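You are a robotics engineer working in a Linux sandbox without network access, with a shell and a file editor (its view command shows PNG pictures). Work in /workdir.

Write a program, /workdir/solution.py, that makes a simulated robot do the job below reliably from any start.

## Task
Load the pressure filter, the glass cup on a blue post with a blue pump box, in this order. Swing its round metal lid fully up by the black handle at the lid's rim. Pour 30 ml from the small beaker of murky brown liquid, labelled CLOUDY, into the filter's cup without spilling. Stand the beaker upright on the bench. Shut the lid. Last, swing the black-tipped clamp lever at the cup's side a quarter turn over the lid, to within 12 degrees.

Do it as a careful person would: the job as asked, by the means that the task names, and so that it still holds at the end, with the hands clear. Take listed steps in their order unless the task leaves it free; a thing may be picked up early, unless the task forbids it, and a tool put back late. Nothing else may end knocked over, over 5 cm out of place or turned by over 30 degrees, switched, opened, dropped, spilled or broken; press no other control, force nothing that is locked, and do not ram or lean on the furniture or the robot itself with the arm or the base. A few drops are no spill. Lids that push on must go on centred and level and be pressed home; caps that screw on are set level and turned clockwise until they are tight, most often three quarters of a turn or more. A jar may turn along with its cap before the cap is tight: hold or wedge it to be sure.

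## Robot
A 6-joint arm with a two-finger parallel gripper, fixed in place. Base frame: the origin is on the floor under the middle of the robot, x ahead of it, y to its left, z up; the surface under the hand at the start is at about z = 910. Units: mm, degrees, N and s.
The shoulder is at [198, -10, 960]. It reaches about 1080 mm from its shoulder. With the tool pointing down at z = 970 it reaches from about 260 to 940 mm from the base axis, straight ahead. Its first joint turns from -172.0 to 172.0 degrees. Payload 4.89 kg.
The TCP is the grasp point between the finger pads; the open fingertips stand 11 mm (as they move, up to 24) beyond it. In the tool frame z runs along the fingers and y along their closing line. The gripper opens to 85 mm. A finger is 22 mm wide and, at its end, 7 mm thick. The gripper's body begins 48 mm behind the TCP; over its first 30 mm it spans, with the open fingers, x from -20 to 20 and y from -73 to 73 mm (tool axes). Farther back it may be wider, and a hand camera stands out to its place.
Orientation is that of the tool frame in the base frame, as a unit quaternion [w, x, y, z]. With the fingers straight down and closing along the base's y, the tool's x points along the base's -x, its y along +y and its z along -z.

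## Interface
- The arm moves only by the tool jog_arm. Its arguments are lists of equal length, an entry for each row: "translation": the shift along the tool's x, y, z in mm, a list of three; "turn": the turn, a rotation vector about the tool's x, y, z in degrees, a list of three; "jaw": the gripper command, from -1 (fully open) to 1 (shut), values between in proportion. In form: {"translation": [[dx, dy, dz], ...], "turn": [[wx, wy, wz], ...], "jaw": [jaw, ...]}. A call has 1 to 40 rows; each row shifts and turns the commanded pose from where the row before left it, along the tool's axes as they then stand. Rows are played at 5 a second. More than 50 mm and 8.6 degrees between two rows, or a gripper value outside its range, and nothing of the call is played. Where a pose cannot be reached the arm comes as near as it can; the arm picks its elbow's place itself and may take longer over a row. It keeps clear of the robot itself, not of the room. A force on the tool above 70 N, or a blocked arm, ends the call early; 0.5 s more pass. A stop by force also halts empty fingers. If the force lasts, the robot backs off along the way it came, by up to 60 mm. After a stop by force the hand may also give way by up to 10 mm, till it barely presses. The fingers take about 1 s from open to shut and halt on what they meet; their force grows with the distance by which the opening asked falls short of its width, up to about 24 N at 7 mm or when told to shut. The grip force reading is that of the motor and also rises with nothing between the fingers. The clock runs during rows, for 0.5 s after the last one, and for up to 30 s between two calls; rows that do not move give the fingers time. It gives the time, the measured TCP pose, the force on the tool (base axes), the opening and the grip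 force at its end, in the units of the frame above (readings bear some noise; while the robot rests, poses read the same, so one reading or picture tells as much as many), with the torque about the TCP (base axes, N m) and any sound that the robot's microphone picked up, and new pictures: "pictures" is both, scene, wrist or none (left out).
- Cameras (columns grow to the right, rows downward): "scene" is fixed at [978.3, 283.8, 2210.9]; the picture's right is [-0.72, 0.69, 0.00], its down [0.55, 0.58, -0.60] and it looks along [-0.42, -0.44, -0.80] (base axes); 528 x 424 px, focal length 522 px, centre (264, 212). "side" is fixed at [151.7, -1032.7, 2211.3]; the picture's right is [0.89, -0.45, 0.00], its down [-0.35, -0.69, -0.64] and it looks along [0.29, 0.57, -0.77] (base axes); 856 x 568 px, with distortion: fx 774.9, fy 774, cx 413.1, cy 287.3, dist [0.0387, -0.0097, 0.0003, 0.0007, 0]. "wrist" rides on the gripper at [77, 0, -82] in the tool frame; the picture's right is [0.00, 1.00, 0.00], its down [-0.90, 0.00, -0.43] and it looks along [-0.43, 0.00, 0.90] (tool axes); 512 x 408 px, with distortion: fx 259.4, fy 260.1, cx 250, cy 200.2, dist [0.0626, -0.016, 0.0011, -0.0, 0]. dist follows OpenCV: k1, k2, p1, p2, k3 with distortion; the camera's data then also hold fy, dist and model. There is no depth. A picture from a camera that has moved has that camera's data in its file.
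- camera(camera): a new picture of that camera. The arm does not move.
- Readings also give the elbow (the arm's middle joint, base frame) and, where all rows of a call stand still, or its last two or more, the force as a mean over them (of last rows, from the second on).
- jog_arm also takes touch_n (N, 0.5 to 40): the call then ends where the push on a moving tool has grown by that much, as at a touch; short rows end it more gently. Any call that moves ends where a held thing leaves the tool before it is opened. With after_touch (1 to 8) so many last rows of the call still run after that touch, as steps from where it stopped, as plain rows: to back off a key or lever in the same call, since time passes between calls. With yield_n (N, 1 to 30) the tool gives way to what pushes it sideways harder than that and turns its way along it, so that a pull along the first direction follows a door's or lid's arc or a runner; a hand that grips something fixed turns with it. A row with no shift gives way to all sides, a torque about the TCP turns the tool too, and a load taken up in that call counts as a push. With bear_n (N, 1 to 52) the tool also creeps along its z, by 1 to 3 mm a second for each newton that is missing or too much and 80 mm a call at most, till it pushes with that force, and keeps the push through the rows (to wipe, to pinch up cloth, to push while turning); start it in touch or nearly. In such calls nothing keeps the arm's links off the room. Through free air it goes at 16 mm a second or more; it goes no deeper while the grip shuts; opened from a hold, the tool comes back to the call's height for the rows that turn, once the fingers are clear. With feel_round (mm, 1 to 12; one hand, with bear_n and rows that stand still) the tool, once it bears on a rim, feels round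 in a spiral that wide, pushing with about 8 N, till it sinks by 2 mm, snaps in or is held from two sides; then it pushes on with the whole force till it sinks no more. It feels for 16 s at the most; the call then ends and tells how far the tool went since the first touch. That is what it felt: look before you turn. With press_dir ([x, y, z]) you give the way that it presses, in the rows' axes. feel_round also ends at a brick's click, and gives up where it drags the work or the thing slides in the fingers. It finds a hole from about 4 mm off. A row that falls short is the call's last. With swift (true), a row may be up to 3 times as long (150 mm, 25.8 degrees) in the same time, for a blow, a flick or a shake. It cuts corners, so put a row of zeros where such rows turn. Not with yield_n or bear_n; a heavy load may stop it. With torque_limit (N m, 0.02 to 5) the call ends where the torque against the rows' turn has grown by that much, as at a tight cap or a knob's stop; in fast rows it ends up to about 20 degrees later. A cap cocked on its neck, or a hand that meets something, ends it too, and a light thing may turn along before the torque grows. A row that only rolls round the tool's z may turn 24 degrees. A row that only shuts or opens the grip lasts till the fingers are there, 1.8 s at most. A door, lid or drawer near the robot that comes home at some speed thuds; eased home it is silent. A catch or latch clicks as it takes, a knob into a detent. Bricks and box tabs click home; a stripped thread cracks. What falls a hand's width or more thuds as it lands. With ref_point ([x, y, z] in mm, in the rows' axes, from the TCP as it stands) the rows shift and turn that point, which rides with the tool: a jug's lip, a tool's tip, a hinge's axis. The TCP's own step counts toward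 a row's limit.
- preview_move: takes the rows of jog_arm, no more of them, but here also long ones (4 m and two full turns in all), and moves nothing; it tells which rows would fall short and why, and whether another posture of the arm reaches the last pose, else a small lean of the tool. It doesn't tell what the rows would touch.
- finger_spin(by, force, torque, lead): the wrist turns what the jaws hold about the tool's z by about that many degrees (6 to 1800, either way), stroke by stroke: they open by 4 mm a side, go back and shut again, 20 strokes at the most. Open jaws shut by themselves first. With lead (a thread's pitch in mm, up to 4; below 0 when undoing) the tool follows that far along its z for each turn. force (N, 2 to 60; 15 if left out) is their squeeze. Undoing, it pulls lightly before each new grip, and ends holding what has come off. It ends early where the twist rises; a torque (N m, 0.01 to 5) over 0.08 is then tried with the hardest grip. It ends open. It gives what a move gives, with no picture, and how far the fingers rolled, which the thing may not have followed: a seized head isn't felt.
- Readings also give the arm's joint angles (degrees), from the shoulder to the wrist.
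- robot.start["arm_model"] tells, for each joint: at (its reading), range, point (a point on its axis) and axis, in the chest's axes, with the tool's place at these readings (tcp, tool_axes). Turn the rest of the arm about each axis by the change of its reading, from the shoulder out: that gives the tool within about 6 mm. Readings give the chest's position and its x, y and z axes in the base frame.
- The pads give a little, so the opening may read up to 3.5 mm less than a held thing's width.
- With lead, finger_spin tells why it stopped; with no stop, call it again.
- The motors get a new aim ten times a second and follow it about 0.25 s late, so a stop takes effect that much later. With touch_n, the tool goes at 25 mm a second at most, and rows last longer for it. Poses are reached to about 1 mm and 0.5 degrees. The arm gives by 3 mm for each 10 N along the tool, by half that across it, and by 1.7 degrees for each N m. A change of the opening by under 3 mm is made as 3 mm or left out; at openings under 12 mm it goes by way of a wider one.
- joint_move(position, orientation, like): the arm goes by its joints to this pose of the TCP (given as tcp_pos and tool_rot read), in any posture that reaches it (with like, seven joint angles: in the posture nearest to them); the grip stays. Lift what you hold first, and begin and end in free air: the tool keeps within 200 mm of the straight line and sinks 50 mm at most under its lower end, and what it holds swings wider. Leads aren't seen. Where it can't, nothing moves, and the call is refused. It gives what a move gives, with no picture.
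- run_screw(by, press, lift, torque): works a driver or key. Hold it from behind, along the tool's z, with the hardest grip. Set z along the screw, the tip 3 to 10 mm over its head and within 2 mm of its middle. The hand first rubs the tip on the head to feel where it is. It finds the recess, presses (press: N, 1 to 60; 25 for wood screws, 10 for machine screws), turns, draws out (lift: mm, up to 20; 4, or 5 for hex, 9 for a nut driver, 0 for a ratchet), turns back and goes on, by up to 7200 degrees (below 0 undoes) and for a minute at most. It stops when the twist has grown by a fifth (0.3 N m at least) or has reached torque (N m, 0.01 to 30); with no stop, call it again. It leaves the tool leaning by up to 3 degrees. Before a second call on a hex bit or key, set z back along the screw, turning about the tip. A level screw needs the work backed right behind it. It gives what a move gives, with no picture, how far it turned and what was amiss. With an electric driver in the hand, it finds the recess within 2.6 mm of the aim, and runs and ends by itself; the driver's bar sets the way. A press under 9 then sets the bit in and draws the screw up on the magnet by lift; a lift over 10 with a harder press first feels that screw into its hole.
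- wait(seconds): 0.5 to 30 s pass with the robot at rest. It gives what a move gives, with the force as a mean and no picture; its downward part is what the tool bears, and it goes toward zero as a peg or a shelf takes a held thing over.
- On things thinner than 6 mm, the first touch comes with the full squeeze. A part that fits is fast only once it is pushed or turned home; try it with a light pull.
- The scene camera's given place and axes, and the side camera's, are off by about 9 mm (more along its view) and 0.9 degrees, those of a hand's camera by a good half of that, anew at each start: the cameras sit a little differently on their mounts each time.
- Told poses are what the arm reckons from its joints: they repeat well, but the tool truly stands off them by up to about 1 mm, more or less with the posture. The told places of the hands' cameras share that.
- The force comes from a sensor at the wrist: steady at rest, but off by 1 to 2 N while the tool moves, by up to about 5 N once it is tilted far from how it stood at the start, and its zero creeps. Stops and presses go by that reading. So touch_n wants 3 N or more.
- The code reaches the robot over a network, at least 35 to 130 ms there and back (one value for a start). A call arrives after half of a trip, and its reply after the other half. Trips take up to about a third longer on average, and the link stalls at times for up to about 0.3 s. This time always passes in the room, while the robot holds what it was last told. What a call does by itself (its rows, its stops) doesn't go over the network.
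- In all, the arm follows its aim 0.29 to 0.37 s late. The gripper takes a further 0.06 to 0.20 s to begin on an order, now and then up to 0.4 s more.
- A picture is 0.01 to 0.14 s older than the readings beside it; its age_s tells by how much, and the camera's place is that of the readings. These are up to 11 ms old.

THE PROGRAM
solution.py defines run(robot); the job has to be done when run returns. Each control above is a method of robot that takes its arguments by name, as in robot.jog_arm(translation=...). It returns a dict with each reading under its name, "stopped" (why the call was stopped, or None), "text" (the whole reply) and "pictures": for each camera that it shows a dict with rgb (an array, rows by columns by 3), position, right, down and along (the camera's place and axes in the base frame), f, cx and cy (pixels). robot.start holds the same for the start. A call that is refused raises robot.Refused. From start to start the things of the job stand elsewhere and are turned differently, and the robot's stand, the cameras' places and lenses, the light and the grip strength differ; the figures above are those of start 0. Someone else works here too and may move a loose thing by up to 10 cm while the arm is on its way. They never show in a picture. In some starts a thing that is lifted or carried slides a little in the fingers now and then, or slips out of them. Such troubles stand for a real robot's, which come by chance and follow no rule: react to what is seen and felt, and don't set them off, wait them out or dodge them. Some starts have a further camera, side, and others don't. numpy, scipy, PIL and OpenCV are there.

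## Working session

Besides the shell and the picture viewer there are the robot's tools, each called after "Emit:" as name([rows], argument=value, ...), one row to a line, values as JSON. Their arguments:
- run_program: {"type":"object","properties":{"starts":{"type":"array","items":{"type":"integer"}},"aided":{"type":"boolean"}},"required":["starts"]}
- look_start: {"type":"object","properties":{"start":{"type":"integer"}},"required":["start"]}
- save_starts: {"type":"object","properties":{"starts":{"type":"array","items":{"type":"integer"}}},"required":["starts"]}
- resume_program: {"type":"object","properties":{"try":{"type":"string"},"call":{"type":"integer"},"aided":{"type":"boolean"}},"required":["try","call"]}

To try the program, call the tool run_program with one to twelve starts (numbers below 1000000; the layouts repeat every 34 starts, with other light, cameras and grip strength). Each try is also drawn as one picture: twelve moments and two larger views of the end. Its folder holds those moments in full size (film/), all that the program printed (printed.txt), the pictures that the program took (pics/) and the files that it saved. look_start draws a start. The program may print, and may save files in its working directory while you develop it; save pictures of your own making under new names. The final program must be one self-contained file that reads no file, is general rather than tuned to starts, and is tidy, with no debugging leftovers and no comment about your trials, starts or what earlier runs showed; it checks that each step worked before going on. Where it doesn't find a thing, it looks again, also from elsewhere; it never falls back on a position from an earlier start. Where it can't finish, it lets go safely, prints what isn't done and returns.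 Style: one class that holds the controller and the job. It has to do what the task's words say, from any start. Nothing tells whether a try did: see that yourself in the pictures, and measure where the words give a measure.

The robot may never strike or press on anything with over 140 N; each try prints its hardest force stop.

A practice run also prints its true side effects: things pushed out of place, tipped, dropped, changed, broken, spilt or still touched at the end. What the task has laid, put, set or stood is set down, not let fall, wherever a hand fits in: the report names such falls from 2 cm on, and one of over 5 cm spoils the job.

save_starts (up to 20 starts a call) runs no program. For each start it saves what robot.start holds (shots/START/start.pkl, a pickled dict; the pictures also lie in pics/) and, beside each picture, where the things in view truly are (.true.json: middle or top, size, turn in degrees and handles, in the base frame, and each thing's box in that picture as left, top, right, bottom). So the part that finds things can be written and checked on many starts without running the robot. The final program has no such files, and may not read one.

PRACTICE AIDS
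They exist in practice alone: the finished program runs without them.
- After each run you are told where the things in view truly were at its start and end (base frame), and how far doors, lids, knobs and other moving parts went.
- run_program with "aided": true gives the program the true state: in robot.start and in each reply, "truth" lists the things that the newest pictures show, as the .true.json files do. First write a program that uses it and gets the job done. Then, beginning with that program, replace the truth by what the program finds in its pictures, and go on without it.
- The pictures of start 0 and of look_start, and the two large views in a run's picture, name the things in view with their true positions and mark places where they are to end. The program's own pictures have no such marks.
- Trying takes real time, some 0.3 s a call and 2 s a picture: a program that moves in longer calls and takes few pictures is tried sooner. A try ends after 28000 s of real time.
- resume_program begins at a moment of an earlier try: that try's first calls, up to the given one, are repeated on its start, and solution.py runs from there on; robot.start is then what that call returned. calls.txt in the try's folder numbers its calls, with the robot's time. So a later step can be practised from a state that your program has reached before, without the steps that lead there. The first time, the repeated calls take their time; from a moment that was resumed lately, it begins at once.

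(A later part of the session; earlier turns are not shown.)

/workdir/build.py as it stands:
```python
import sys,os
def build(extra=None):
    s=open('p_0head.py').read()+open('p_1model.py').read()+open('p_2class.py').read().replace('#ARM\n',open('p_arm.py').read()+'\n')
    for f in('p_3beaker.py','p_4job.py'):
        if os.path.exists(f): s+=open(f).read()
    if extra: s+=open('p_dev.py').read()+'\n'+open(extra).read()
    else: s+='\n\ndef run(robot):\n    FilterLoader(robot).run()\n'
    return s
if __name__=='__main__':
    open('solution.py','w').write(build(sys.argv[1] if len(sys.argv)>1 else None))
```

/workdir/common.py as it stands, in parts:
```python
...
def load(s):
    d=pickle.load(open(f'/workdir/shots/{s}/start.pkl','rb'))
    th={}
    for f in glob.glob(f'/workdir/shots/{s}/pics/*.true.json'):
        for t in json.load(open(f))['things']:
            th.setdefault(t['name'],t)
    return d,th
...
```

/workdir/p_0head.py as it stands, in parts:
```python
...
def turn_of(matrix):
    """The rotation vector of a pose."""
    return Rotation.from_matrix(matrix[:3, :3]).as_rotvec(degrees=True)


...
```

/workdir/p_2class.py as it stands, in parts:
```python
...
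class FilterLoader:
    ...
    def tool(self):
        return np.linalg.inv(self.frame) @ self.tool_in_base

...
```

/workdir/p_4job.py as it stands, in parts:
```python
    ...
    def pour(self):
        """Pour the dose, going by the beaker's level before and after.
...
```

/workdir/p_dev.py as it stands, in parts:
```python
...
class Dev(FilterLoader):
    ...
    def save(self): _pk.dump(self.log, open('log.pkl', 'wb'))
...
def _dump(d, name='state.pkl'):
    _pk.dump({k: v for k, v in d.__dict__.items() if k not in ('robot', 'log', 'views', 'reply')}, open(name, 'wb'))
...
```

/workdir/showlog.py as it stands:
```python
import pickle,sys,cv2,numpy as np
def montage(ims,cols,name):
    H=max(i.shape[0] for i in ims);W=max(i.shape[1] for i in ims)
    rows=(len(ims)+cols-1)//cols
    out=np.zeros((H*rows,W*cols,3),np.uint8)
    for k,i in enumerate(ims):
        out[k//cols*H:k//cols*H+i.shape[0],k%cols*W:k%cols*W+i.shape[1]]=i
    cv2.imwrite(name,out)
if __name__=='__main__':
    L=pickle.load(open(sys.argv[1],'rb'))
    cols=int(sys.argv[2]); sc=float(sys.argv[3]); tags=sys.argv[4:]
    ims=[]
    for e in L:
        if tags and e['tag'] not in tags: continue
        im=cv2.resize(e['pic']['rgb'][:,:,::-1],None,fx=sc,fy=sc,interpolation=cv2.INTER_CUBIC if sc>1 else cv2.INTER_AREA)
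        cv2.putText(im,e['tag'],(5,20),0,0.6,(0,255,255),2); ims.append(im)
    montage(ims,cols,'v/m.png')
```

```bash
cd /workdir
cat > t37.py <<'E'
import sys,glob,json,cv2,numpy as np
from showlog import montage
# the upright in-hand pictures over the cup (first = before, last = after the pour)
ims=[]
for run in sys.argv[1:]:
    fs=sorted(glob.glob(f'runs/{run}/pics/*_wrist.png'));sel=[]
    for f in fs:
        j=json.load(open(f[:-3]+'json'))
        sel.append((f,j['position'][2],j['along'][2]))
    up=[f for f,z,a in sel if 1250<z<1340 and -0.55<a<-0.2]
    print(run,[(f[-13:-10],round(z),round(a,2)) for f,z,a in sel])
E
python3 t37.py 019_start113 020_start116; cat runs/020_start116/calls.txt | sed -n 44,95p | tr '\n' ';'
```

```text
019_start113 [('000', 1483, -0.9), ('003', 1464, -0.73), ('007', 1334, -0.68), ('011', 1265, -0.41), ('014', 1211, -0.17), ('019', 1260, -0.42), ('023', 1356, -0.81), ('026', 1356, -0.81), ('030', 1172, -0.8), ('044', 1314, -0.34), ('049', 1170, -0.79), ('052', 1010, -0.34), ('055', 960, -0.34), ('057', 961, -0.34), ('063', 1228, -0.33), ('066', 1233, -0.38), ('068', 1261, -0.56), ('071', 1282, -0.98), ('075', 1233, -0.38), ('077', 1259, -0.56), ('080', 1232, -0.38), ('084', 998, -0.38), ('087', 966, -0.39), ('091', 1019, -0.39), ('104', 1315, -0.34), ('117', 1343, -0.81)]
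020_start116 [('000', 1483, -0.9), ('003', 1464, -0.73), ('007', 1333, -0.68), ('011', 1266, -0.42), ('014', 1209, -0.16), ('019', 1261, -0.42), ('023', 1358, -0.81), ('026', 1358, -0.81), ('030', 1173, -0.8), ('044', 1317, -0.34), ('049', 1170, -0.79), ('052', 1011, -0.34), ('055', 962, -0.34), ('057', 962, -0.34), ('063', 1230, -0.33), ('066', 1260, -0.53), ('069', 1283, -0.96), ('073', 1229, -0.33), ('077', 1230, -0.34), ('081', 993, -0.33), ('085', 962, -0.33), ('088', 1012, -0.34), ('093', 1172, -0.79), ('096', 1012, -0.34), ('099', 961, -0.33), ('101', 961, -0.33), ('107', 1229, -0.33), ('109', 1258, -0.53), ('112', 1252, -0.48), ('114', 1222, -0.29), ('118', 992, -0.32), ('121', 960, -0.32), ('125', 1009, -0.32), ('138', 1315, -0.33), ('151', 1344, -0.81)]
44 81.9 s camera;45 84.1 s jog_arm;46 84.2 s camera;47 86.2 s jog_arm;48 86.5 s preview_move;49 92.0 s jog_arm;50 93.5 s jog_arm;51 93.6 s camera;52 98.2 s jog_arm;53 98.2 s camera;54 104.4 s jog_arm;55 104.5 s camera;56 113.5 s jog_arm;57 115.0 s jog_arm;58 115.1 s camera;59 118.6 s jog_arm;60 119.7 s jog_arm;61 119.8 s camera;62 122.3 s preview_move;63 128.0 s jog_arm;64 128.1 s camera;65 134.0 s jog_arm;66 135.1 s wait;67 135.2 s camera;68 138.9 s jog_arm;69 140.8 s jog_arm;70 140.9 s camera;71 142.5 s jog_arm;72 142.6 s preview_move;73 144.9 s jog_arm;74 145.0 s camera;75 145.3 s preview_move;76 147.7 s jog_arm;77 147.7 s camera;78 152.0 s jog_arm;79 152.1 s camera;80 154.1 s jog_arm;81 154.2 s camera;82 156.2 s jog_arm;83 156.5 s preview_move;84 162.0 s jog_arm;85 163.5 s jog_arm;86 163.6 s camera;87 168.4 s jog_arm;88 168.5 s camera;89 172.2 s jog_arm;90 172.2 s camera;91 176.4 s jog_arm;92 176.5 s camera;93 178.9 s preview_move;94 184.6 s jog_arm;95 184.7 s camera;
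```

```bash
cd /workdir && cat > t38.py <<'E'
import sys,cv2
from showlog import montage
ims=[]
for a in sys.argv[1:]:
    run,ks=a.split(':')
    for k in ks.split(','):
        im=cv2.imread(f'runs/{run}/pics/{int(k):03d}_wrist.png')[90:330,150:350]
        im=cv2.resize(im,None,fx=2,fy=2,interpolation=cv2.INTER_CUBIC);cv2.putText(im,f'{run[-3:]} {k}',(5,20),0,.6,(0,255,255),2);ims.append(im)
montage(ims,4,'v/m.png')
E
python3 t38.py 019_start113:63,71,75,87 020_start116:63,69,77,107
```

```text
(no output)
```

View /workdir/v/m.png

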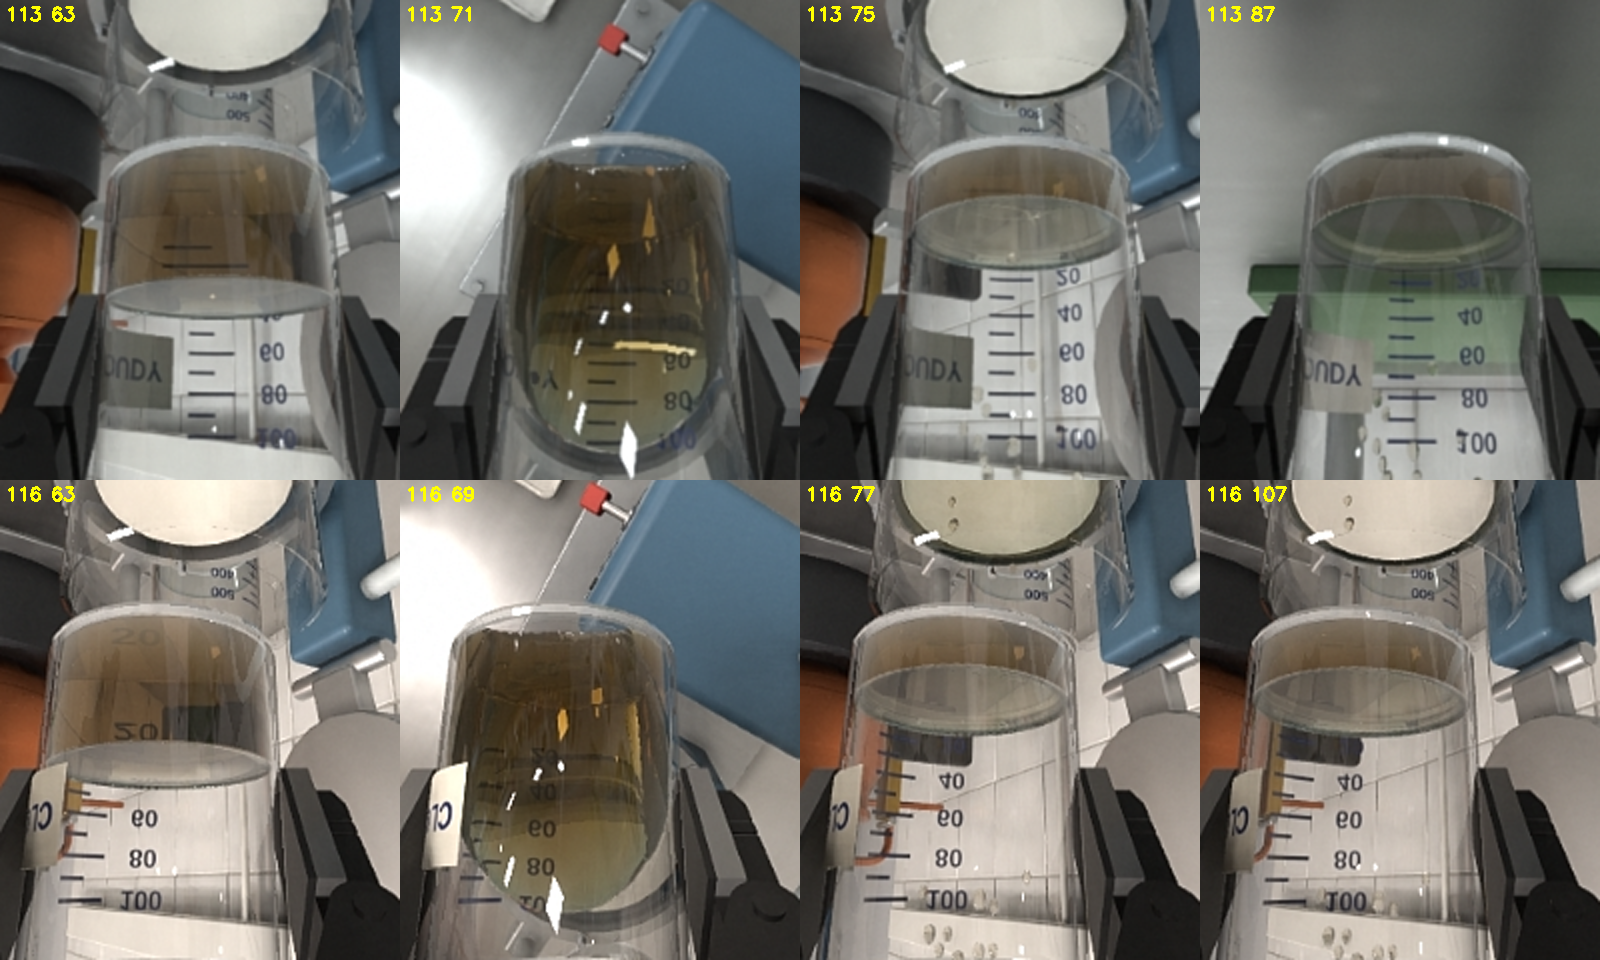

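```bash
cd /workdir && cat > t39.py <<'E'
import sys,cv2
from showlog import montage
ims=[]
for a in sys.argv[1:]:
    run,ks=a.split(':')
    for k in ks.split(','):
        im=cv2.imread(f'runs/{run}/pics/{int(k):03d}_wrist.png')[170:290,215:295]
        im=cv2.resize(im,None,fx=6,fy=6,interpolation=cv2.INTER_CUBIC)
        for y in range(170,290,10): cv2.putText(im,str(y),(0,(y-170)*6+7),0,.4,(0,255,255),1);cv2.line(im,(28,(y-170)*6+3),(40,(y-170)*6+3),(0,255,255))
        ims.append(im)
montage(ims,3,'v/m.png')
E
python3 t39.py 019_start113:57,66,80
```

```text
(no output)
```

View /workdir/v/m.png

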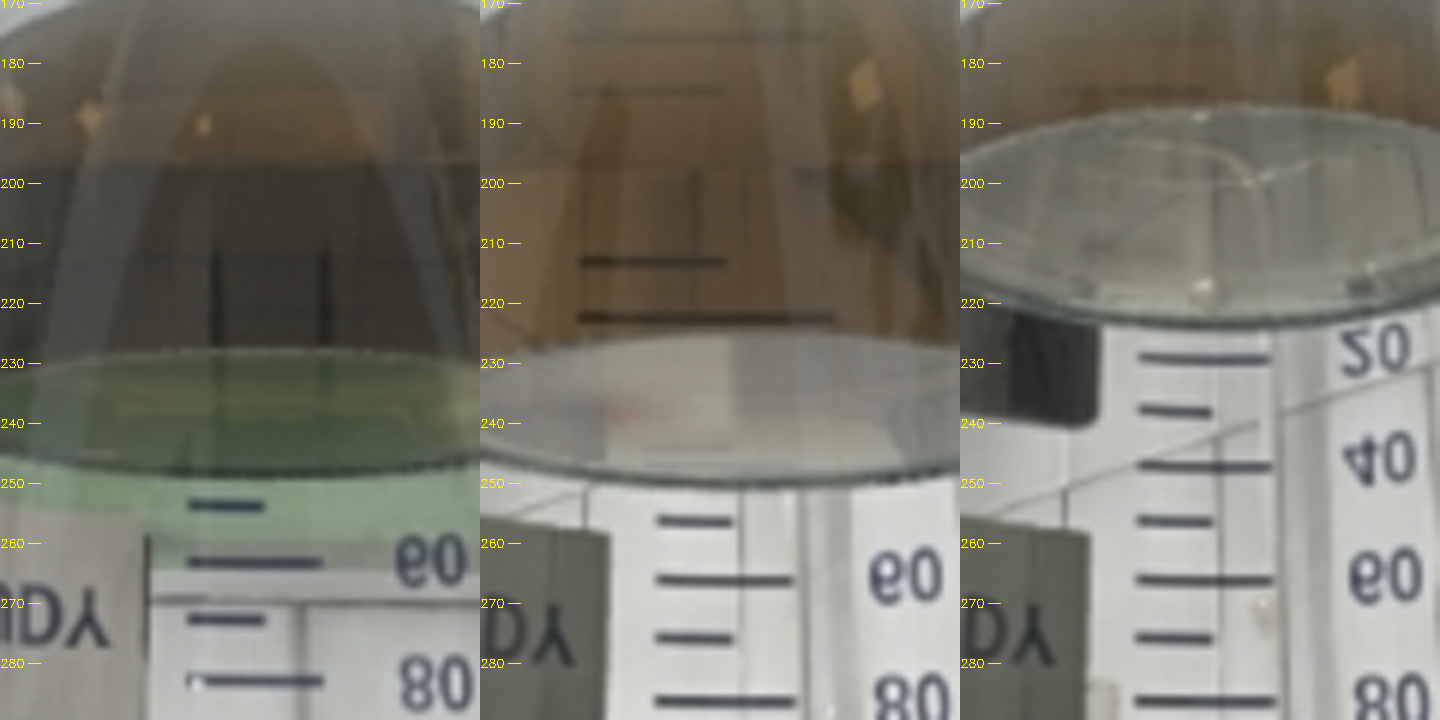

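```bash
cd /workdir && sed -i 's/\[170:290,215:295\]/[200:280,190:310]/; s/range(170,290,10)/range(200,280,10)/; s/(y-170)/(y-200)/g; s/montage(ims,3/montage(ims,2/' t39.py && python3 t37.py 020_start117 020_start118 020_start119 020_start121| cut -c1-12,260-560
```

```text
020_start1175', 1010, -0.34), ('058', 961, -0.34), ('060', 961, -0.34), ('066', 1228, -0.33), ('069', 1257, -0.52), ('072', 1283, -0.97), ('074', 1286, -0.97), ('078', 1228, -0.33), ('080', 1228, -0.33), ('083', 1257, -0.52), ('085', 1228, -0.33), ('089', 991, -0.32), ('092', 960, -0.32), ('096', 1009, -0.32), (
020_start118, 1009, -0.34), ('056', 958, -0.33), ('058', 959, -0.33), ('064', 1227, -0.33), ('066', 1227, -0.33), ('069', 1255, -0.51), ('072', 1281, -0.96), ('076', 1225, -0.32), ('079', 1255, -0.51), ('081', 1227, -0.33), ('085', 991, -0.33), ('089', 954, -0.32), ('092', 1003, -0.32), ('106', 1312, -0.33), ('1
020_start1192', 1009, -0.33), ('055', 960, -0.33), ('057', 960, -0.33), ('063', 1228, -0.34), ('066', 1257, -0.52), ('069', 1283, -0.96), ('073', 1228, -0.33), ('076', 1257, -0.52), ('078', 1228, -0.34), ('082', 990, -0.33), ('086', 960, -0.33), ('090', 1010, -0.33), ('103', 1314, -0.33), ('116', 1344, -0.81)]
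020_start121', 1011, -0.33), ('056', 961, -0.33), ('058', 961, -0.34), ('064', 1229, -0.34), ('067', 1258, -0.52), ('070', 1284, -0.96), ('074', 1230, -0.34), ('077', 1258, -0.52), ('079', 1230, -0.34), ('083', 993, -0.34), ('087', 961, -0.33), ('090', 1010, -0.33), ('104', 1316, -0.34), ('117', 1345, -0.81)]
```

```bash
cd /workdir && python3 t39.py 020_start116:63,107 020_start117:66,85 020_start119:63,78
```

```text
(no output)
```

View /workdir/v/m.png

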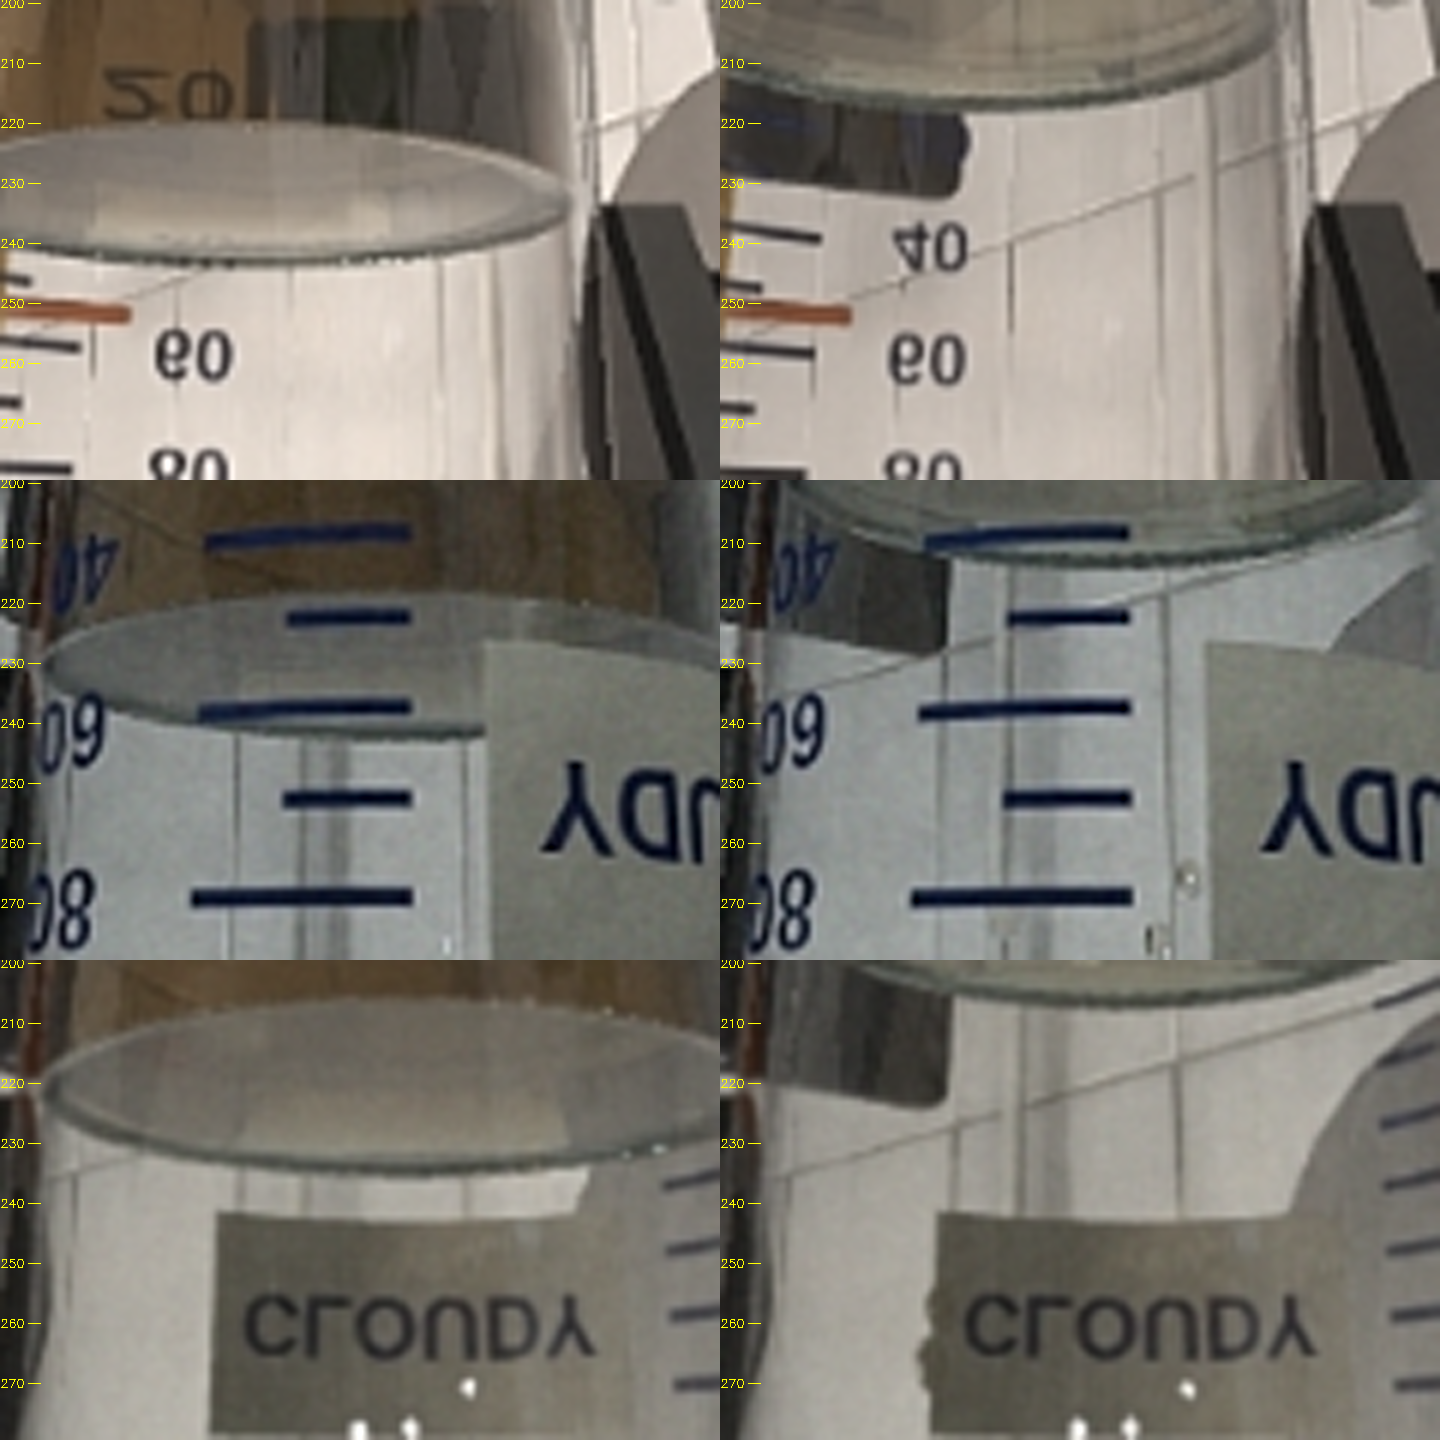

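Emit:
run_program(starts=[122,123,124,125,126,127,128])

```text
start 122: the program ran to its end; ended at 206 s after 93 calls; force stops 0; side effects: none; picture: runs/021_start122/film.png
truly, at the start (base frame, mm): lid of the pressure filter middle [669.0, 80.0, 1147.0], turned to -0.0 degrees (shut 0.0, open 100.0); small beaker middle [433.0, 571.0, 946.0], turned 176.0 degrees; filter cup middle [670.0, 80.0, 1109.0], turned -90.0 degrees; extraction bench worktop top [688.0, 825.0, 910.0], turned -90.0 degrees; lid clamp of the pressure filter middle [666.0, 17.0, 1164.0], turned to 0.0 degrees (shut 0.0, open 90.0)
truly, at the end (base frame, mm): lid of the pressure filter middle [669.0, 80.0, 1147.0], turned to -0.0 degrees (shut 0.0, open 100.0); small beaker middle [436.0, 572.0, 946.0], turned 176.0 degrees; filter cup middle [670.0, 80.0, 1109.0], turned -90.0 degrees; extraction bench worktop top [688.0, 825.0, 910.0], turned -90.0 degrees; lid clamp of the pressure filter middle [670.0, 22.0, 1164.0], turned to 90.0 degrees (shut 0.0, open 90.0); filter pad middle [670.0, 81.0, 1088.0], turned 90.0 degrees; power dial of the extraction isolator middle [918.0, -170.0, 1420.0], turned to 90.0 degrees (shut 0.0, open 90.0); measuring jug middle [821.0, -130.0, 975.0], turned -180.0 degrees; pump switch of the pressure filter middle [601.0, 205.0, 971.0], turned to -0.0 degrees (shut 0.0, open 50.0); head of the copper still middle [650.0, -391.0, 1204.0], turned to -0.0 degrees (shut 0.0, open 92.0)
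truly, parts that move: lid of the pressure filter turns from 0 (shut) to 100 (open) degrees: -0 at the start, -0 to 100 on the way, -0 at the end; lid clamp of the pressure filter turns from 0 (shut) to 90 (open) degrees: 0 at the start, 0 to 90 on the way, 90 at the end; pump switch of the pressure filter turns from 0 (shut) to 50 (open) degrees: -0 at the start, -0 to -0 on the way, -0 at the end; power dial of the extraction isolator turns from 0 (shut) to 90 (open) degrees: 90 at the start, 90 to 90 on the way, 90 at the end; platen of the peel press slides from 0 (shut) to 100 (open) mm: 0 at the start, 0 to 0 on the way, 0 at the end; handwheel of the peel press turns from 0 (shut) to 1080 (open) degrees: 0 at the start, 0 to 0 on the way, 0 at the end; head of the copper still turns from 0 (shut) to 92 (open) degrees: -0 at the start, -0 to -0 on the way, -0 at the end; crank of the resin mill turns from 0 (shut) to 360 (open) degrees: 0 at the start, 0 to 0 on the way, 0 at the end
29.3 ml are poured, the beaker stands, and the lid is shut and clamped.

start 123: the program ran to its end; ended at 206 s after 96 calls; force stops 0; side effects: none; picture: runs/021_start123/film.png
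truly, at the start (base frame, mm): lid of the pressure filter middle [530.0, -487.0, 1147.0], turned to -0.0 degrees (shut 0.0, open 100.0); small beaker middle [725.0, -289.0, 946.0], turned -178.0 degrees; filter cup middle [530.0, -488.0, 1109.0], turned -135.0 degrees; extraction bench worktop top [1070.0, 26.0, 910.0], turned -135.0 degrees; lid clamp of the pressure filter middle [483.0, -529.0, 1164.0], turned to 0.0 degrees (shut 0.0, open 90.0); head of the copper still middle [183.0, -807.0, 1204.0], turned to -0.0 degrees (shut 0.0, open 92.0)
truly, at the end (base frame, mm): lid of the pressure filter middle [530.0, -487.0, 1147.0], turned to -0.0 degrees (shut 0.0, open 100.0); small beaker middle [725.0, -290.0, 946.0], turned 176.0 degrees; filter cup middle [530.0, -488.0, 1109.0], turned -135.0 degrees; extraction bench worktop top [1070.0, 26.0, 910.0], turned -135.0 degrees; lid clamp of the pressure filter middle [489.0, -529.0, 1164.0], turned to 89.7 degrees (shut 0.0, open 90.0); filter pad middle [530.0, -488.0, 1093.0], turned 45.0 degrees; power dial of the extraction isolator middle [529.0, -840.0, 1420.0], turned to 90.0 degrees (shut 0.0, open 90.0); pump switch of the pressure filter middle [570.0, -351.0, 971.0], turned to -0.0 degrees (shut 0.0, open 50.0); measuring jug middle [488.0, -743.0, 975.0], turned 135.0 degrees; head of the copper still middle [183.0, -807.0, 1204.0], turned to -0.0 degrees (shut 0.0, open 92.0); small beaker middle [193.0, -504.0, 946.0], turned 45.0 degrees
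truly, parts that move: lid of the pressure filter turns from 0 (shut) to 100 (open) degrees: -0 at the start, -0 to 100 on the way, -0 at the end; lid clamp of the pressure filter turns from 0 (shut) to 90 (open) degrees: 0 at the start, 0 to 89.7 on the way, 89.7 at the end; head of the copper still turns from 0 (shut) to 92 (open) degrees: -0 at the start, -0 to -0 on the way, -0 at the end; pump switch of the pressure filter turns from 0 (shut) to 50 (open) degrees: -0 at the start, -0 to -0 on the way, -0 at the end; power dial of the extraction isolator turns from 0 (shut) to 90 (open) degrees: 90 at the start, 90 to 90 on the way, 90 at the end; platen of the peel press slides from 0 (shut) to 100 (open) mm: 0 at the start, 0 to 0 on the way, 0 at the end; handwheel of the peel press turns from 0 (shut) to 1080 (open) degrees: 0 at the start, 0 to 0 on the way, 0 at the end
29.3 ml are poured, the beaker stands, and the lid is shut and clamped.

start 124: the program ran to its end; ended at 200 s after 97 calls; force stops 0; side effects: none; picture: runs/021_start124/film.png
truly, at the start (base frame, mm): lid of the pressure filter middle [619.0, 330.0, 1147.0], turned to -0.0 degrees (shut 0.0, open 100.0); small beaker middle [496.0, 519.0, 946.0], turned -162.0 degrees; filter cup middle [620.0, 330.0, 1109.0], turned -90.0 degrees; lid clamp of the pressure filter middle [615.0, 267.0, 1164.0], turned to 0.0 degrees (shut 0.0, open 90.0)
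truly, at the end (base frame, mm): lid of the pressure filter middle [619.0, 330.0, 1147.0], turned to -0.0 degrees (shut 0.0, open 100.0); small beaker middle [495.0, 520.0, 946.0], turned -162.0 degrees; filter cup middle [620.0, 330.0, 1109.0], turned -90.0 degrees; lid clamp of the pressure filter middle [620.0, 272.0, 1164.0], turned to 89.7 degrees (shut 0.0, open 90.0); filter pad middle [619.0, 330.0, 1087.0], turned 90.0 degrees; power dial of the extraction isolator middle [868.0, 80.0, 1420.0], turned to 90.0 degrees (shut 0.0, open 90.0); measuring jug middle [771.0, 120.0, 975.0], turned -180.0 degrees; pump switch of the pressure filter middle [551.0, 455.0, 971.0], turned to -0.0 degrees (shut 0.0, open 50.0); head of the copper still middle [600.0, -141.0, 1204.0], turned to -0.0 degrees (shut 0.0, open 92.0)
truly, parts that move: lid of the pressure filter turns from 0 (shut) to 100 (open) degrees: -0 at the start, -0 to 100 on the way, -0 at the end; lid clamp of the pressure filter turns from 0 (shut) to 90 (open) degrees: 0 at the start, 0 to 89.7 on the way, 89.7 at the end; head of the copper still turns from 0 (shut) to 92 (open) degrees: -0 at the start, -0 to -0 on the way, -0 at the end; pump switch of the pressure filter turns from 0 (shut) to 50 (open) degrees: -0 at the start, -0 to -0 on the way, -0 at the end; power dial of the extraction isolator turns from 0 (shut) to 90 (open) degrees: 90 at the start, 90 to 90 on the way, 90 at the end; platen of the peel press slides from 0 (shut) to 100 (open) mm: 0 at the start, 0 to 0 on the way, 0 at the end; handwheel of the peel press turns from 0 (shut) to 1080 (open) degrees: 0 at the start, 0 to 0 on the way, 0 at the end
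30.1 ml are poured, the beaker stands, and the lid is shut and clamped.

start 125: the program ran to its end; ended at 191 s after 93 calls; force stops 0; side effects: none; picture: runs/021_start125/film.png
truly, at the start (base frame, mm): lid of the pressure filter middle [629.0, 318.0, 1147.0], turned to -0.0 degrees (shut 0.0, open 100.0); small beaker middle [459.0, 469.0, 946.0], turned 160.0 degrees; filter cup middle [629.0, 318.0, 1109.0], turned -45.0 degrees; lid clamp of the pressure filter middle [671.0, 270.0, 1164.0], turned to 0.0 degrees (shut 0.0, open 90.0)
truly, at the end (base frame, mm): lid of the pressure filter middle [629.0, 318.0, 1147.0], turned to -0.0 degrees (shut 0.0, open 100.0); small beaker middle [460.0, 469.0, 946.0], turned 160.0 degrees; filter cup middle [629.0, 318.0, 1109.0], turned -45.0 degrees; lid clamp of the pressure filter middle [671.0, 277.0, 1164.0], turned to 89.8 degrees (shut 0.0, open 90.0); filter pad middle [628.0, 318.0, 1091.0], turned 135.0 degrees; power dial of the extraction isolator middle [981.0, 317.0, 1420.0], turned to 90.0 degrees (shut 0.0, open 90.0); measuring jug middle [884.0, 276.0, 975.0], turned -135.0 degrees; pump switch of the pressure filter middle [492.0, 358.0, 971.0], turned to -0.0 degrees (shut 0.0, open 50.0); small beaker middle [716.0, 51.0, 946.0], turned 135.0 degrees; head of the copper still middle [949.0, -29.0, 1204.0], turned to -0.0 degrees (shut 0.0, open 92.0)
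truly, parts that move: lid of the pressure filter turns from 0 (shut) to 100 (open) degrees: -0 at the start, -0 to 100 on the way, -0 at the end; lid clamp of the pressure filter turns from 0 (shut) to 90 (open) degrees: 0 at the start, 0 to 89.8 on the way, 89.8 at the end; pump switch of the pressure filter turns from 0 (shut) to 50 (open) degrees: -0 at the start, -0 to -0 on the way, -0 at the end; power dial of the extraction isolator turns from 0 (shut) to 90 (open) degrees: 90 at the start, 90 to 90 on the way, 90 at the end; platen of the peel press slides from 0 (shut) to 100 (open) mm: 0 at the start, 0 to 0 on the way, 0 at the end; handwheel of the peel press turns from 0 (shut) to 1080 (open) degrees: 0 at the start, 0 to 0 on the way, 0 at the end; head of the copper still turns from 0 (shut) to 92 (open) degrees: -0 at the start, -0 to -0 on the way, -0 at the end
30.1 ml are poured, the beaker stands, and the lid is shut and clamped.

start 126: the program ran to its end; ended at 264 s after 138 calls; force stops 0; side effects: none; picture: runs/021_start126/film.png
truly, at the start (base frame, mm): lid of the pressure filter middle [769.0, 180.0, 1147.0], turned to -0.0 degrees (shut 0.0, open 100.0); small beaker middle [637.0, 377.0, 946.0], turned -157.0 degrees; filter cup middle [770.0, 180.0, 1109.0], turned -90.0 degrees; extraction bench worktop top [788.0, 925.0, 910.0], turned -90.0 degrees; lid clamp of the pressure filter middle [765.0, 117.0, 1164.0], turned to 0.0 degrees (shut 0.0, open 90.0)
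truly, at the end (base frame, mm): lid of the pressure filter middle [769.0, 180.0, 1147.0], turned to -0.0 degrees (shut 0.0, open 100.0); small beaker middle [654.0, 362.0, 946.0], turned -153.0 degrees; filter cup middle [770.0, 180.0, 1109.0], turned -90.0 degrees; lid clamp of the pressure filter middle [770.0, 122.0, 1164.0], turned to 89.9 degrees (shut 0.0, open 90.0); filter pad middle [770.0, 180.0, 1093.0], turned 90.0 degrees; power dial of the extraction isolator middle [1018.0, -70.0, 1420.0], turned to 90.0 degrees (shut 0.0, open 90.0); pump switch of the pressure filter middle [701.0, 305.0, 971.0], turned to -0.0 degrees (shut 0.0, open 50.0); measuring jug middle [921.0, -30.0, 975.0], turned -180.0 degrees; head of the copper still middle [750.0, -291.0, 1204.0], turned to -0.0 degrees (shut 0.0, open 92.0)
truly, parts that move: lid of the pressure filter turns from 0 (shut) to 100 (open) degrees: -0 at the start, -0 to 100 on the way, -0 at the end; lid clamp of the pressure filter turns from 0 (shut) to 90 (open) degrees: 0 at the start, 0 to 89.9 on the way, 89.9 at the end; pump switch of the pressure filter turns from 0 (shut) to 50 (open) degrees: -0 at the start, -0 to -0 on the way, -0 at the end; power dial of the extraction isolator turns from 0 (shut) to 90 (open) degrees: 90 at the start, 90 to 90 on the way, 90 at the end; platen of the peel press slides from 0 (shut) to 100 (open) mm: 0 at the start, 0 to 0 on the way, 0 at the end; handwheel of the peel press turns from 0 (shut) to 1080 (open) degrees: 0 at the start, 0 to 0 on the way, 0 at the end; head of the copper still turns from 0 (shut) to 92 (open) degrees: -0 at the start, -0 to -0 on the way, -0 at the end
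29.7 ml are poured, the beaker stands, and the lid is shut and clamped.

start 127: the program ran to its end; ended at 195 s after 93 calls; force stops 0; side effects: none; picture: runs/021_start127/film.png
truly, at the start (base frame, mm): lid of the pressure filter middle [669.0, 80.0, 1147.0], turned to -0.0 degrees (shut 0.0, open 100.0); small beaker middle [458.0, 597.0, 946.0], turned -175.0 degrees; filter cup middle [670.0, 80.0, 1109.0], turned -90.0 degrees; extraction bench worktop top [688.0, 825.0, 910.0], turned -90.0 degrees; lid clamp of the pressure filter middle [666.0, 17.0, 1164.0], turned to 0.0 degrees (shut 0.0, open 90.0); filter pad middle [670.0, 80.0, 1084.0], turned 90.0 degrees
truly, at the end (base frame, mm): lid of the pressure filter middle [669.0, 80.0, 1147.0], turned to -0.0 degrees (shut 0.0, open 100.0); small beaker middle [455.0, 596.0, 946.0], turned -174.0 degrees; filter cup middle [670.0, 80.0, 1109.0], turned -90.0 degrees; extraction bench worktop top [688.0, 825.0, 910.0], turned -90.0 degrees; lid clamp of the pressure filter middle [670.0, 22.0, 1164.0], turned to 89.9 degrees (shut 0.0, open 90.0); filter pad middle [669.0, 81.0, 1092.0], turned 90.0 degrees; power dial of the extraction isolator middle [918.0, -170.0, 1420.0], turned to 90.0 degrees (shut 0.0, open 90.0); pump switch of the pressure filter middle [601.0, 205.0, 971.0], turned to -0.0 degrees (shut 0.0, open 50.0); measuring jug middle [821.0, -130.0, 975.0], turned -180.0 degrees; head of the copper still middle [650.0, -391.0, 1204.0], turned to -0.0 degrees (shut 0.0, open 92.0)
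truly, parts that move: lid of the pressure filter turns from 0 (shut) to 100 (open) degrees: -0 at the start, -0 to 100 on the way, -0 at the end; lid clamp of the pressure filter turns from 0 (shut) to 90 (open) degrees: 0 at the start, 0 to 89.9 on the way, 89.9 at the end; pump switch of the pressure filter turns from 0 (shut) to 50 (open) degrees: -0 at the start, -0 to -0 on the way, -0 at the end; power dial of the extraction isolator turns from 0 (shut) to 90 (open) degrees: 90 at the start, 90 to 90 on the way, 90 at the end; platen of the peel press slides from 0 (shut) to 100 (open) mm: 0 at the start, 0 to 0 on the way, 0 at the end; handwheel of the peel press turns from 0 (shut) to 1080 (open) degrees: 0 at the start, 0 to 0 on the way, 0 at the end; head of the copper still turns from 0 (shut) to 92 (open) degrees: -0 at the start, -0 to -0 on the way, -0 at the end; crank of the resin mill turns from 0 (shut) to 360 (open) degrees: 0 at the start, 0 to 0 on the way, 0 at the end
29.3 ml are poured, the beaker stands, and the lid is shut and clamped.

start 128: the program ran to its end; ended at 194 s after 93 calls; force stops 0; side effects: none; picture: runs/021_start128/film.png
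truly, at the start (base frame, mm): lid of the pressure filter middle [719.0, -70.0, 1147.0], turned to -0.0 degrees (shut 0.0, open 100.0); small beaker middle [517.0, 284.0, 946.0], turned -160.0 degrees; filter cup middle [720.0, -70.0, 1109.0], turned -90.0 degrees; lid clamp of the pressure filter middle [716.0, -133.0, 1164.0], turned to 0.0 degrees (shut 0.0, open 90.0)
truly, at the end (base frame, mm): lid of the pressure filter middle [719.0, -70.0, 1147.0], turned to -0.0 degrees (shut 0.0, open 100.0); small beaker middle [517.0, 284.0, 946.0], turned -161.0 degrees; filter cup middle [720.0, -70.0, 1109.0], turned -90.0 degrees; lid clamp of the pressure filter middle [720.0, -128.0, 1164.0], turned to 89.9 degrees (shut 0.0, open 90.0); filter pad middle [720.0, -70.0, 1087.0], turned 90.0 degrees; power dial of the extraction isolator middle [968.0, -320.0, 1420.0], turned to 90.0 degrees (shut 0.0, open 90.0); measuring jug middle [871.0, -280.0, 975.0], turned -180.0 degrees; pump switch of the pressure filter middle [651.0, 55.0, 971.0], turned to -0.0 degrees (shut 0.0, open 50.0); head of the copper still middle [700.0, -541.0, 1204.0], turned to -0.0 degrees (shut 0.0, open 92.0)
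truly, parts that move: lid of the pressure filter turns from 0 (shut) to 100 (open) degrees: -0 at the start, -0 to 100 on the way, -0 at the end; lid clamp of the pressure filter turns from 0 (shut) to 90 (open) degrees: 0 at the start, 0 to 89.9 on the way, 89.9 at the end; pump switch of the pressure filter turns from 0 (shut) to 50 (open) degrees: -0 at the start, -0 to -0 on the way, -0 at the end; power dial of the extraction isolator turns from 0 (shut) to 90 (open) degrees: 90 at the start, 90 to 90 on the way, 90 at the end; platen of the peel press slides from 0 (shut) to 100 (open) mm: 0 at the start, 0 to 0 on the way, 0 at the end; handwheel of the peel press turns from 0 (shut) to 1080 (open) degrees: 0 at the start, 0 to 0 on the way, 0 at the end; head of the copper still turns from 0 (shut) to 92 (open) degrees: -0 at the start, -0 to -0 on the way, -0 at the end
29.5 ml are poured, the beaker stands, and the lid is shut and clamped.
```

```bash
cd /workdir
cat > t40.py <<'E'
import sys,glob,json,cv2
from showlog import montage
run=sys.argv[1];a,b=map(int,sys.argv[2:4]);ims=[]
for f in sorted(glob.glob(f'runs/{run}/pics/*_wrist.png')):
    k=int(f[-13:-10])
    if a<=k<=b:
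        j=json.load(open(f[:-3]+'json'));im=cv2.imread(f)[60:340,150:350].copy()
        cv2.putText(im,f"{k} {[round(x) for x in j['position']]}",(2,12),0,.42,(0,255,255),1);ims.append(im)
montage(ims,8,'v/m.png')
E
python3 t40.py 021_start126 45 160; sed -n 44,112p runs/021_start126/calls.txt | sed 's/ s / /;s/jog_arm/j/;s/camera/C/;s/preview_move/p/' | tr '\n' ';'
```

```text
44 82.6 C;45 84.6 j;46 84.7 C;47 86.6 j;48 86.9 p;49 88.7 j;50 89.7 wait;51 92.2 j;52 94.2 j;53 95.7 j;54 95.7 p;55 98.2 j;56 98.3 C;57 98.7 p;58 101.0 j;59 101.0 C;60 105.3 j;61 105.3 C;62 107.5 j;63 107.6 C;64 109.5 j;65 109.8 p;66 114.7 j;67 116.2 j;68 116.2 C;69 120.9 j;70 120.9 C;71 127.5 j;72 127.5 C;73 136.6 j;74 138.1 j;75 138.2 C;76 141.9 j;77 143.1 j;78 143.1 C;79 145.1 p;80 150.0 j;81 150.1 C;82 155.9 j;83 157.0 wait;84 157.0 C;85 161.0 j;86 162.9 j;87 163.0 C;88 164.6 j;89 164.6 p;90 166.9 j;91 167.0 C;92 167.2 p;93 169.5 j;94 169.6 C;95 173.9 j;96 173.9 C;97 175.9 j;98 175.9 C;99 177.9 j;100 178.2 p;101 183.1 j;102 184.6 j;103 184.7 C;104 189.2 j;105 189.2 C;106 193.3 j;107 193.3 C;108 195.6 p;109 200.5 j;110 200.5 C;111 206.2 j;112 207.3 wait;
```

View /workdir/v/m.png

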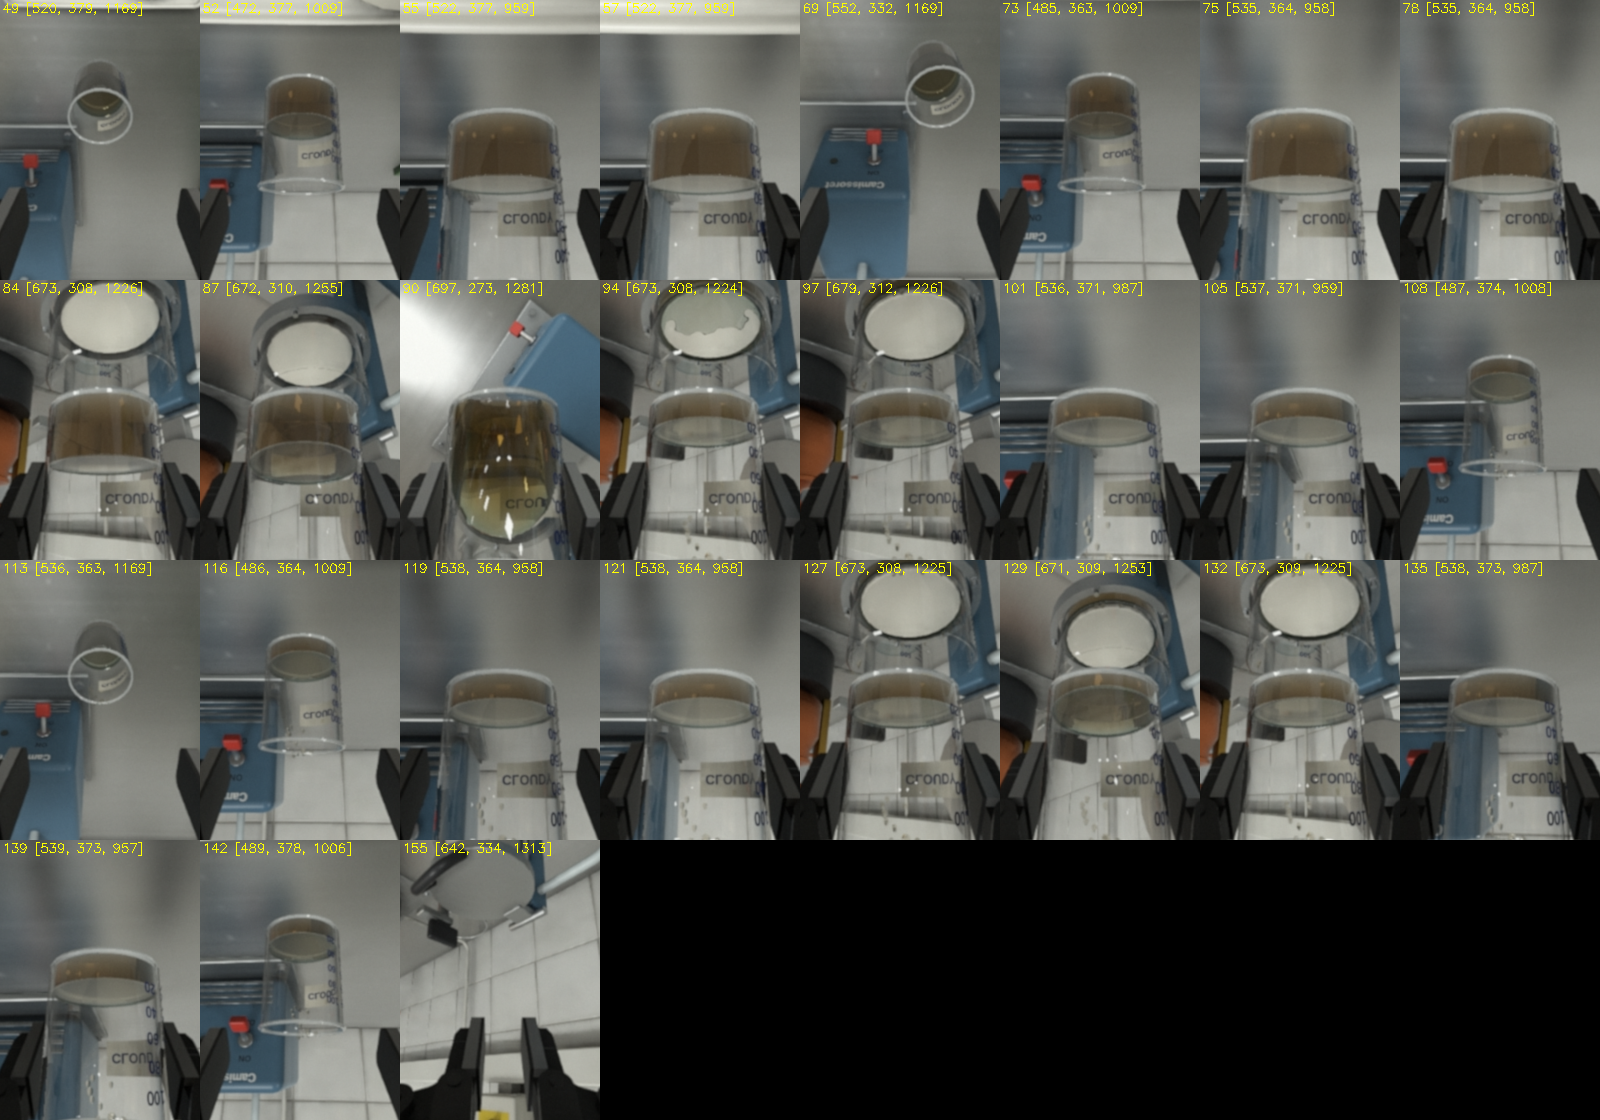

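```bash
cd /workdir
cat > x9.py <<'E'
class D2(Dev):
    def follow_hold(self, view):
        old=self.held; r=super().follow_hold(view)
        if self.held is not old:
            S=np.linalg.inv(self.gripped)@self.held
            print('    total',S[:3,3].round(1),turn_of(S).round(1),r)
        return r
    def feel_grip(self):
        if self.reply['stopped']: print('  stop',self.reply['stopped'],(self.tool@self.held)[:3,3].round(0),self.reply['width'],self.reply['text'][:160].replace('\n','|'))
        super().feel_grip()
    def room_to_pour(self,h,*a):
        r=super().room_to_pour(h,*a)
        if h==getattr(self,'h',None): print('    room',round(r,1))
        return r
def run(robot):
    global QUIET; QUIET=True
    d=D2(robot)
    try: d.run()
    finally: d.save();_dump(d)
E
python3 build.py x9.py
```

```text
(no output)
```

Emit:
run_program(starts=[126], aided=true)

```text
start 126: the program ran to its end; ended at 195 s after 93 calls; force stops 0; side effects: none; picture: runs/022_start126/film.png
truly, at the start (base frame, mm): lid of the pressure filter middle [769.0, 180.0, 1147.0], turned to -0.0 degrees (shut 0.0, open 100.0); small beaker middle [637.0, 377.0, 946.0], turned -157.0 degrees; filter cup middle [770.0, 180.0, 1109.0], turned -90.0 degrees; extraction bench worktop top [788.0, 925.0, 910.0], turned -90.0 degrees; lid clamp of the pressure filter middle [765.0, 117.0, 1164.0], turned to 0.0 degrees (shut 0.0, open 90.0)
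truly, at the end (base frame, mm): lid of the pressure filter middle [769.0, 180.0, 1147.0], turned to -0.0 degrees (shut 0.0, open 100.0); small beaker middle [637.0, 377.0, 946.0], turned -155.0 degrees; filter cup middle [770.0, 180.0, 1109.0], turned -90.0 degrees; lid clamp of the pressure filter middle [770.0, 122.0, 1164.0], turned to 89.6 degrees (shut 0.0, open 90.0); filter pad middle [769.0, 181.0, 1093.0], turned 90.0 degrees; power dial of the extraction isolator middle [1018.0, -70.0, 1420.0], turned to 90.0 degrees (shut 0.0, open 90.0); measuring jug middle [921.0, -30.0, 975.0], turned -180.0 degrees; pump switch of the pressure filter middle [701.0, 305.0, 971.0], turned to -0.0 degrees (shut 0.0, open 50.0); head of the copper still middle [750.0, -291.0, 1204.0], turned to -0.0 degrees (shut 0.0, open 92.0)
truly, parts that move: lid of the pressure filter turns from 0 (shut) to 100 (open) degrees: -0 at the start, -0 to 100 on the way, -0 at the end; lid clamp of the pressure filter turns from 0 (shut) to 90 (open) degrees: 0 at the start, 0 to 89.6 on the way, 89.6 at the end; pump switch of the pressure filter turns from 0 (shut) to 50 (open) degrees: -0 at the start, -0 to -0 on the way, -0 at the end; power dial of the extraction isolator turns from 0 (shut) to 90 (open) degrees: 90 at the start, 90 to 90 on the way, 90 at the end; platen of the peel press slides from 0 (shut) to 100 (open) mm: 0 at the start, 0 to 0 on the way, 0 at the end; handwheel of the peel press turns from 0 (shut) to 1080 (open) degrees: 0 at the start, 0 to 0 on the way, 0 at the end; head of the copper still turns from 0 (shut) to 92 (open) degrees: -0 at the start, -0 to -0 on the way, -0 at the end
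  lid 99.9
  vol 45.4 12 t 96.9 h -55
    room 23.5
  vol 15.5 12 t 118.9 h -55
  hold 19_sta slid [-1.2  0.   0.1] -0.3 tilt 0.3 true 1 err [ 0.9 -0.1 -0.2]
    total [-1.   0.   0.1] [-0.  -0.3  1.8] True
  stop stopped in row 15: the force on the tool changed by as much as was asked; the commanded pose now lies on the row's line, as far along as the tool got [-132.  197.    1.] 55.5 time_s: 136.1|tcp_pos: [634.6, 376.2, 956.5]|tool_rot: [0.383, 0.003, 0.924, -0.001]|contact_force: [2.2, 2.1, 2.0]|torque: [-0.09, 0.46, -0.16]|width: 55.5|gra
  lid -0.2
  clamp 89.6
29.9 ml are poured, the beaker stands, and the lid is shut and clamped.
```

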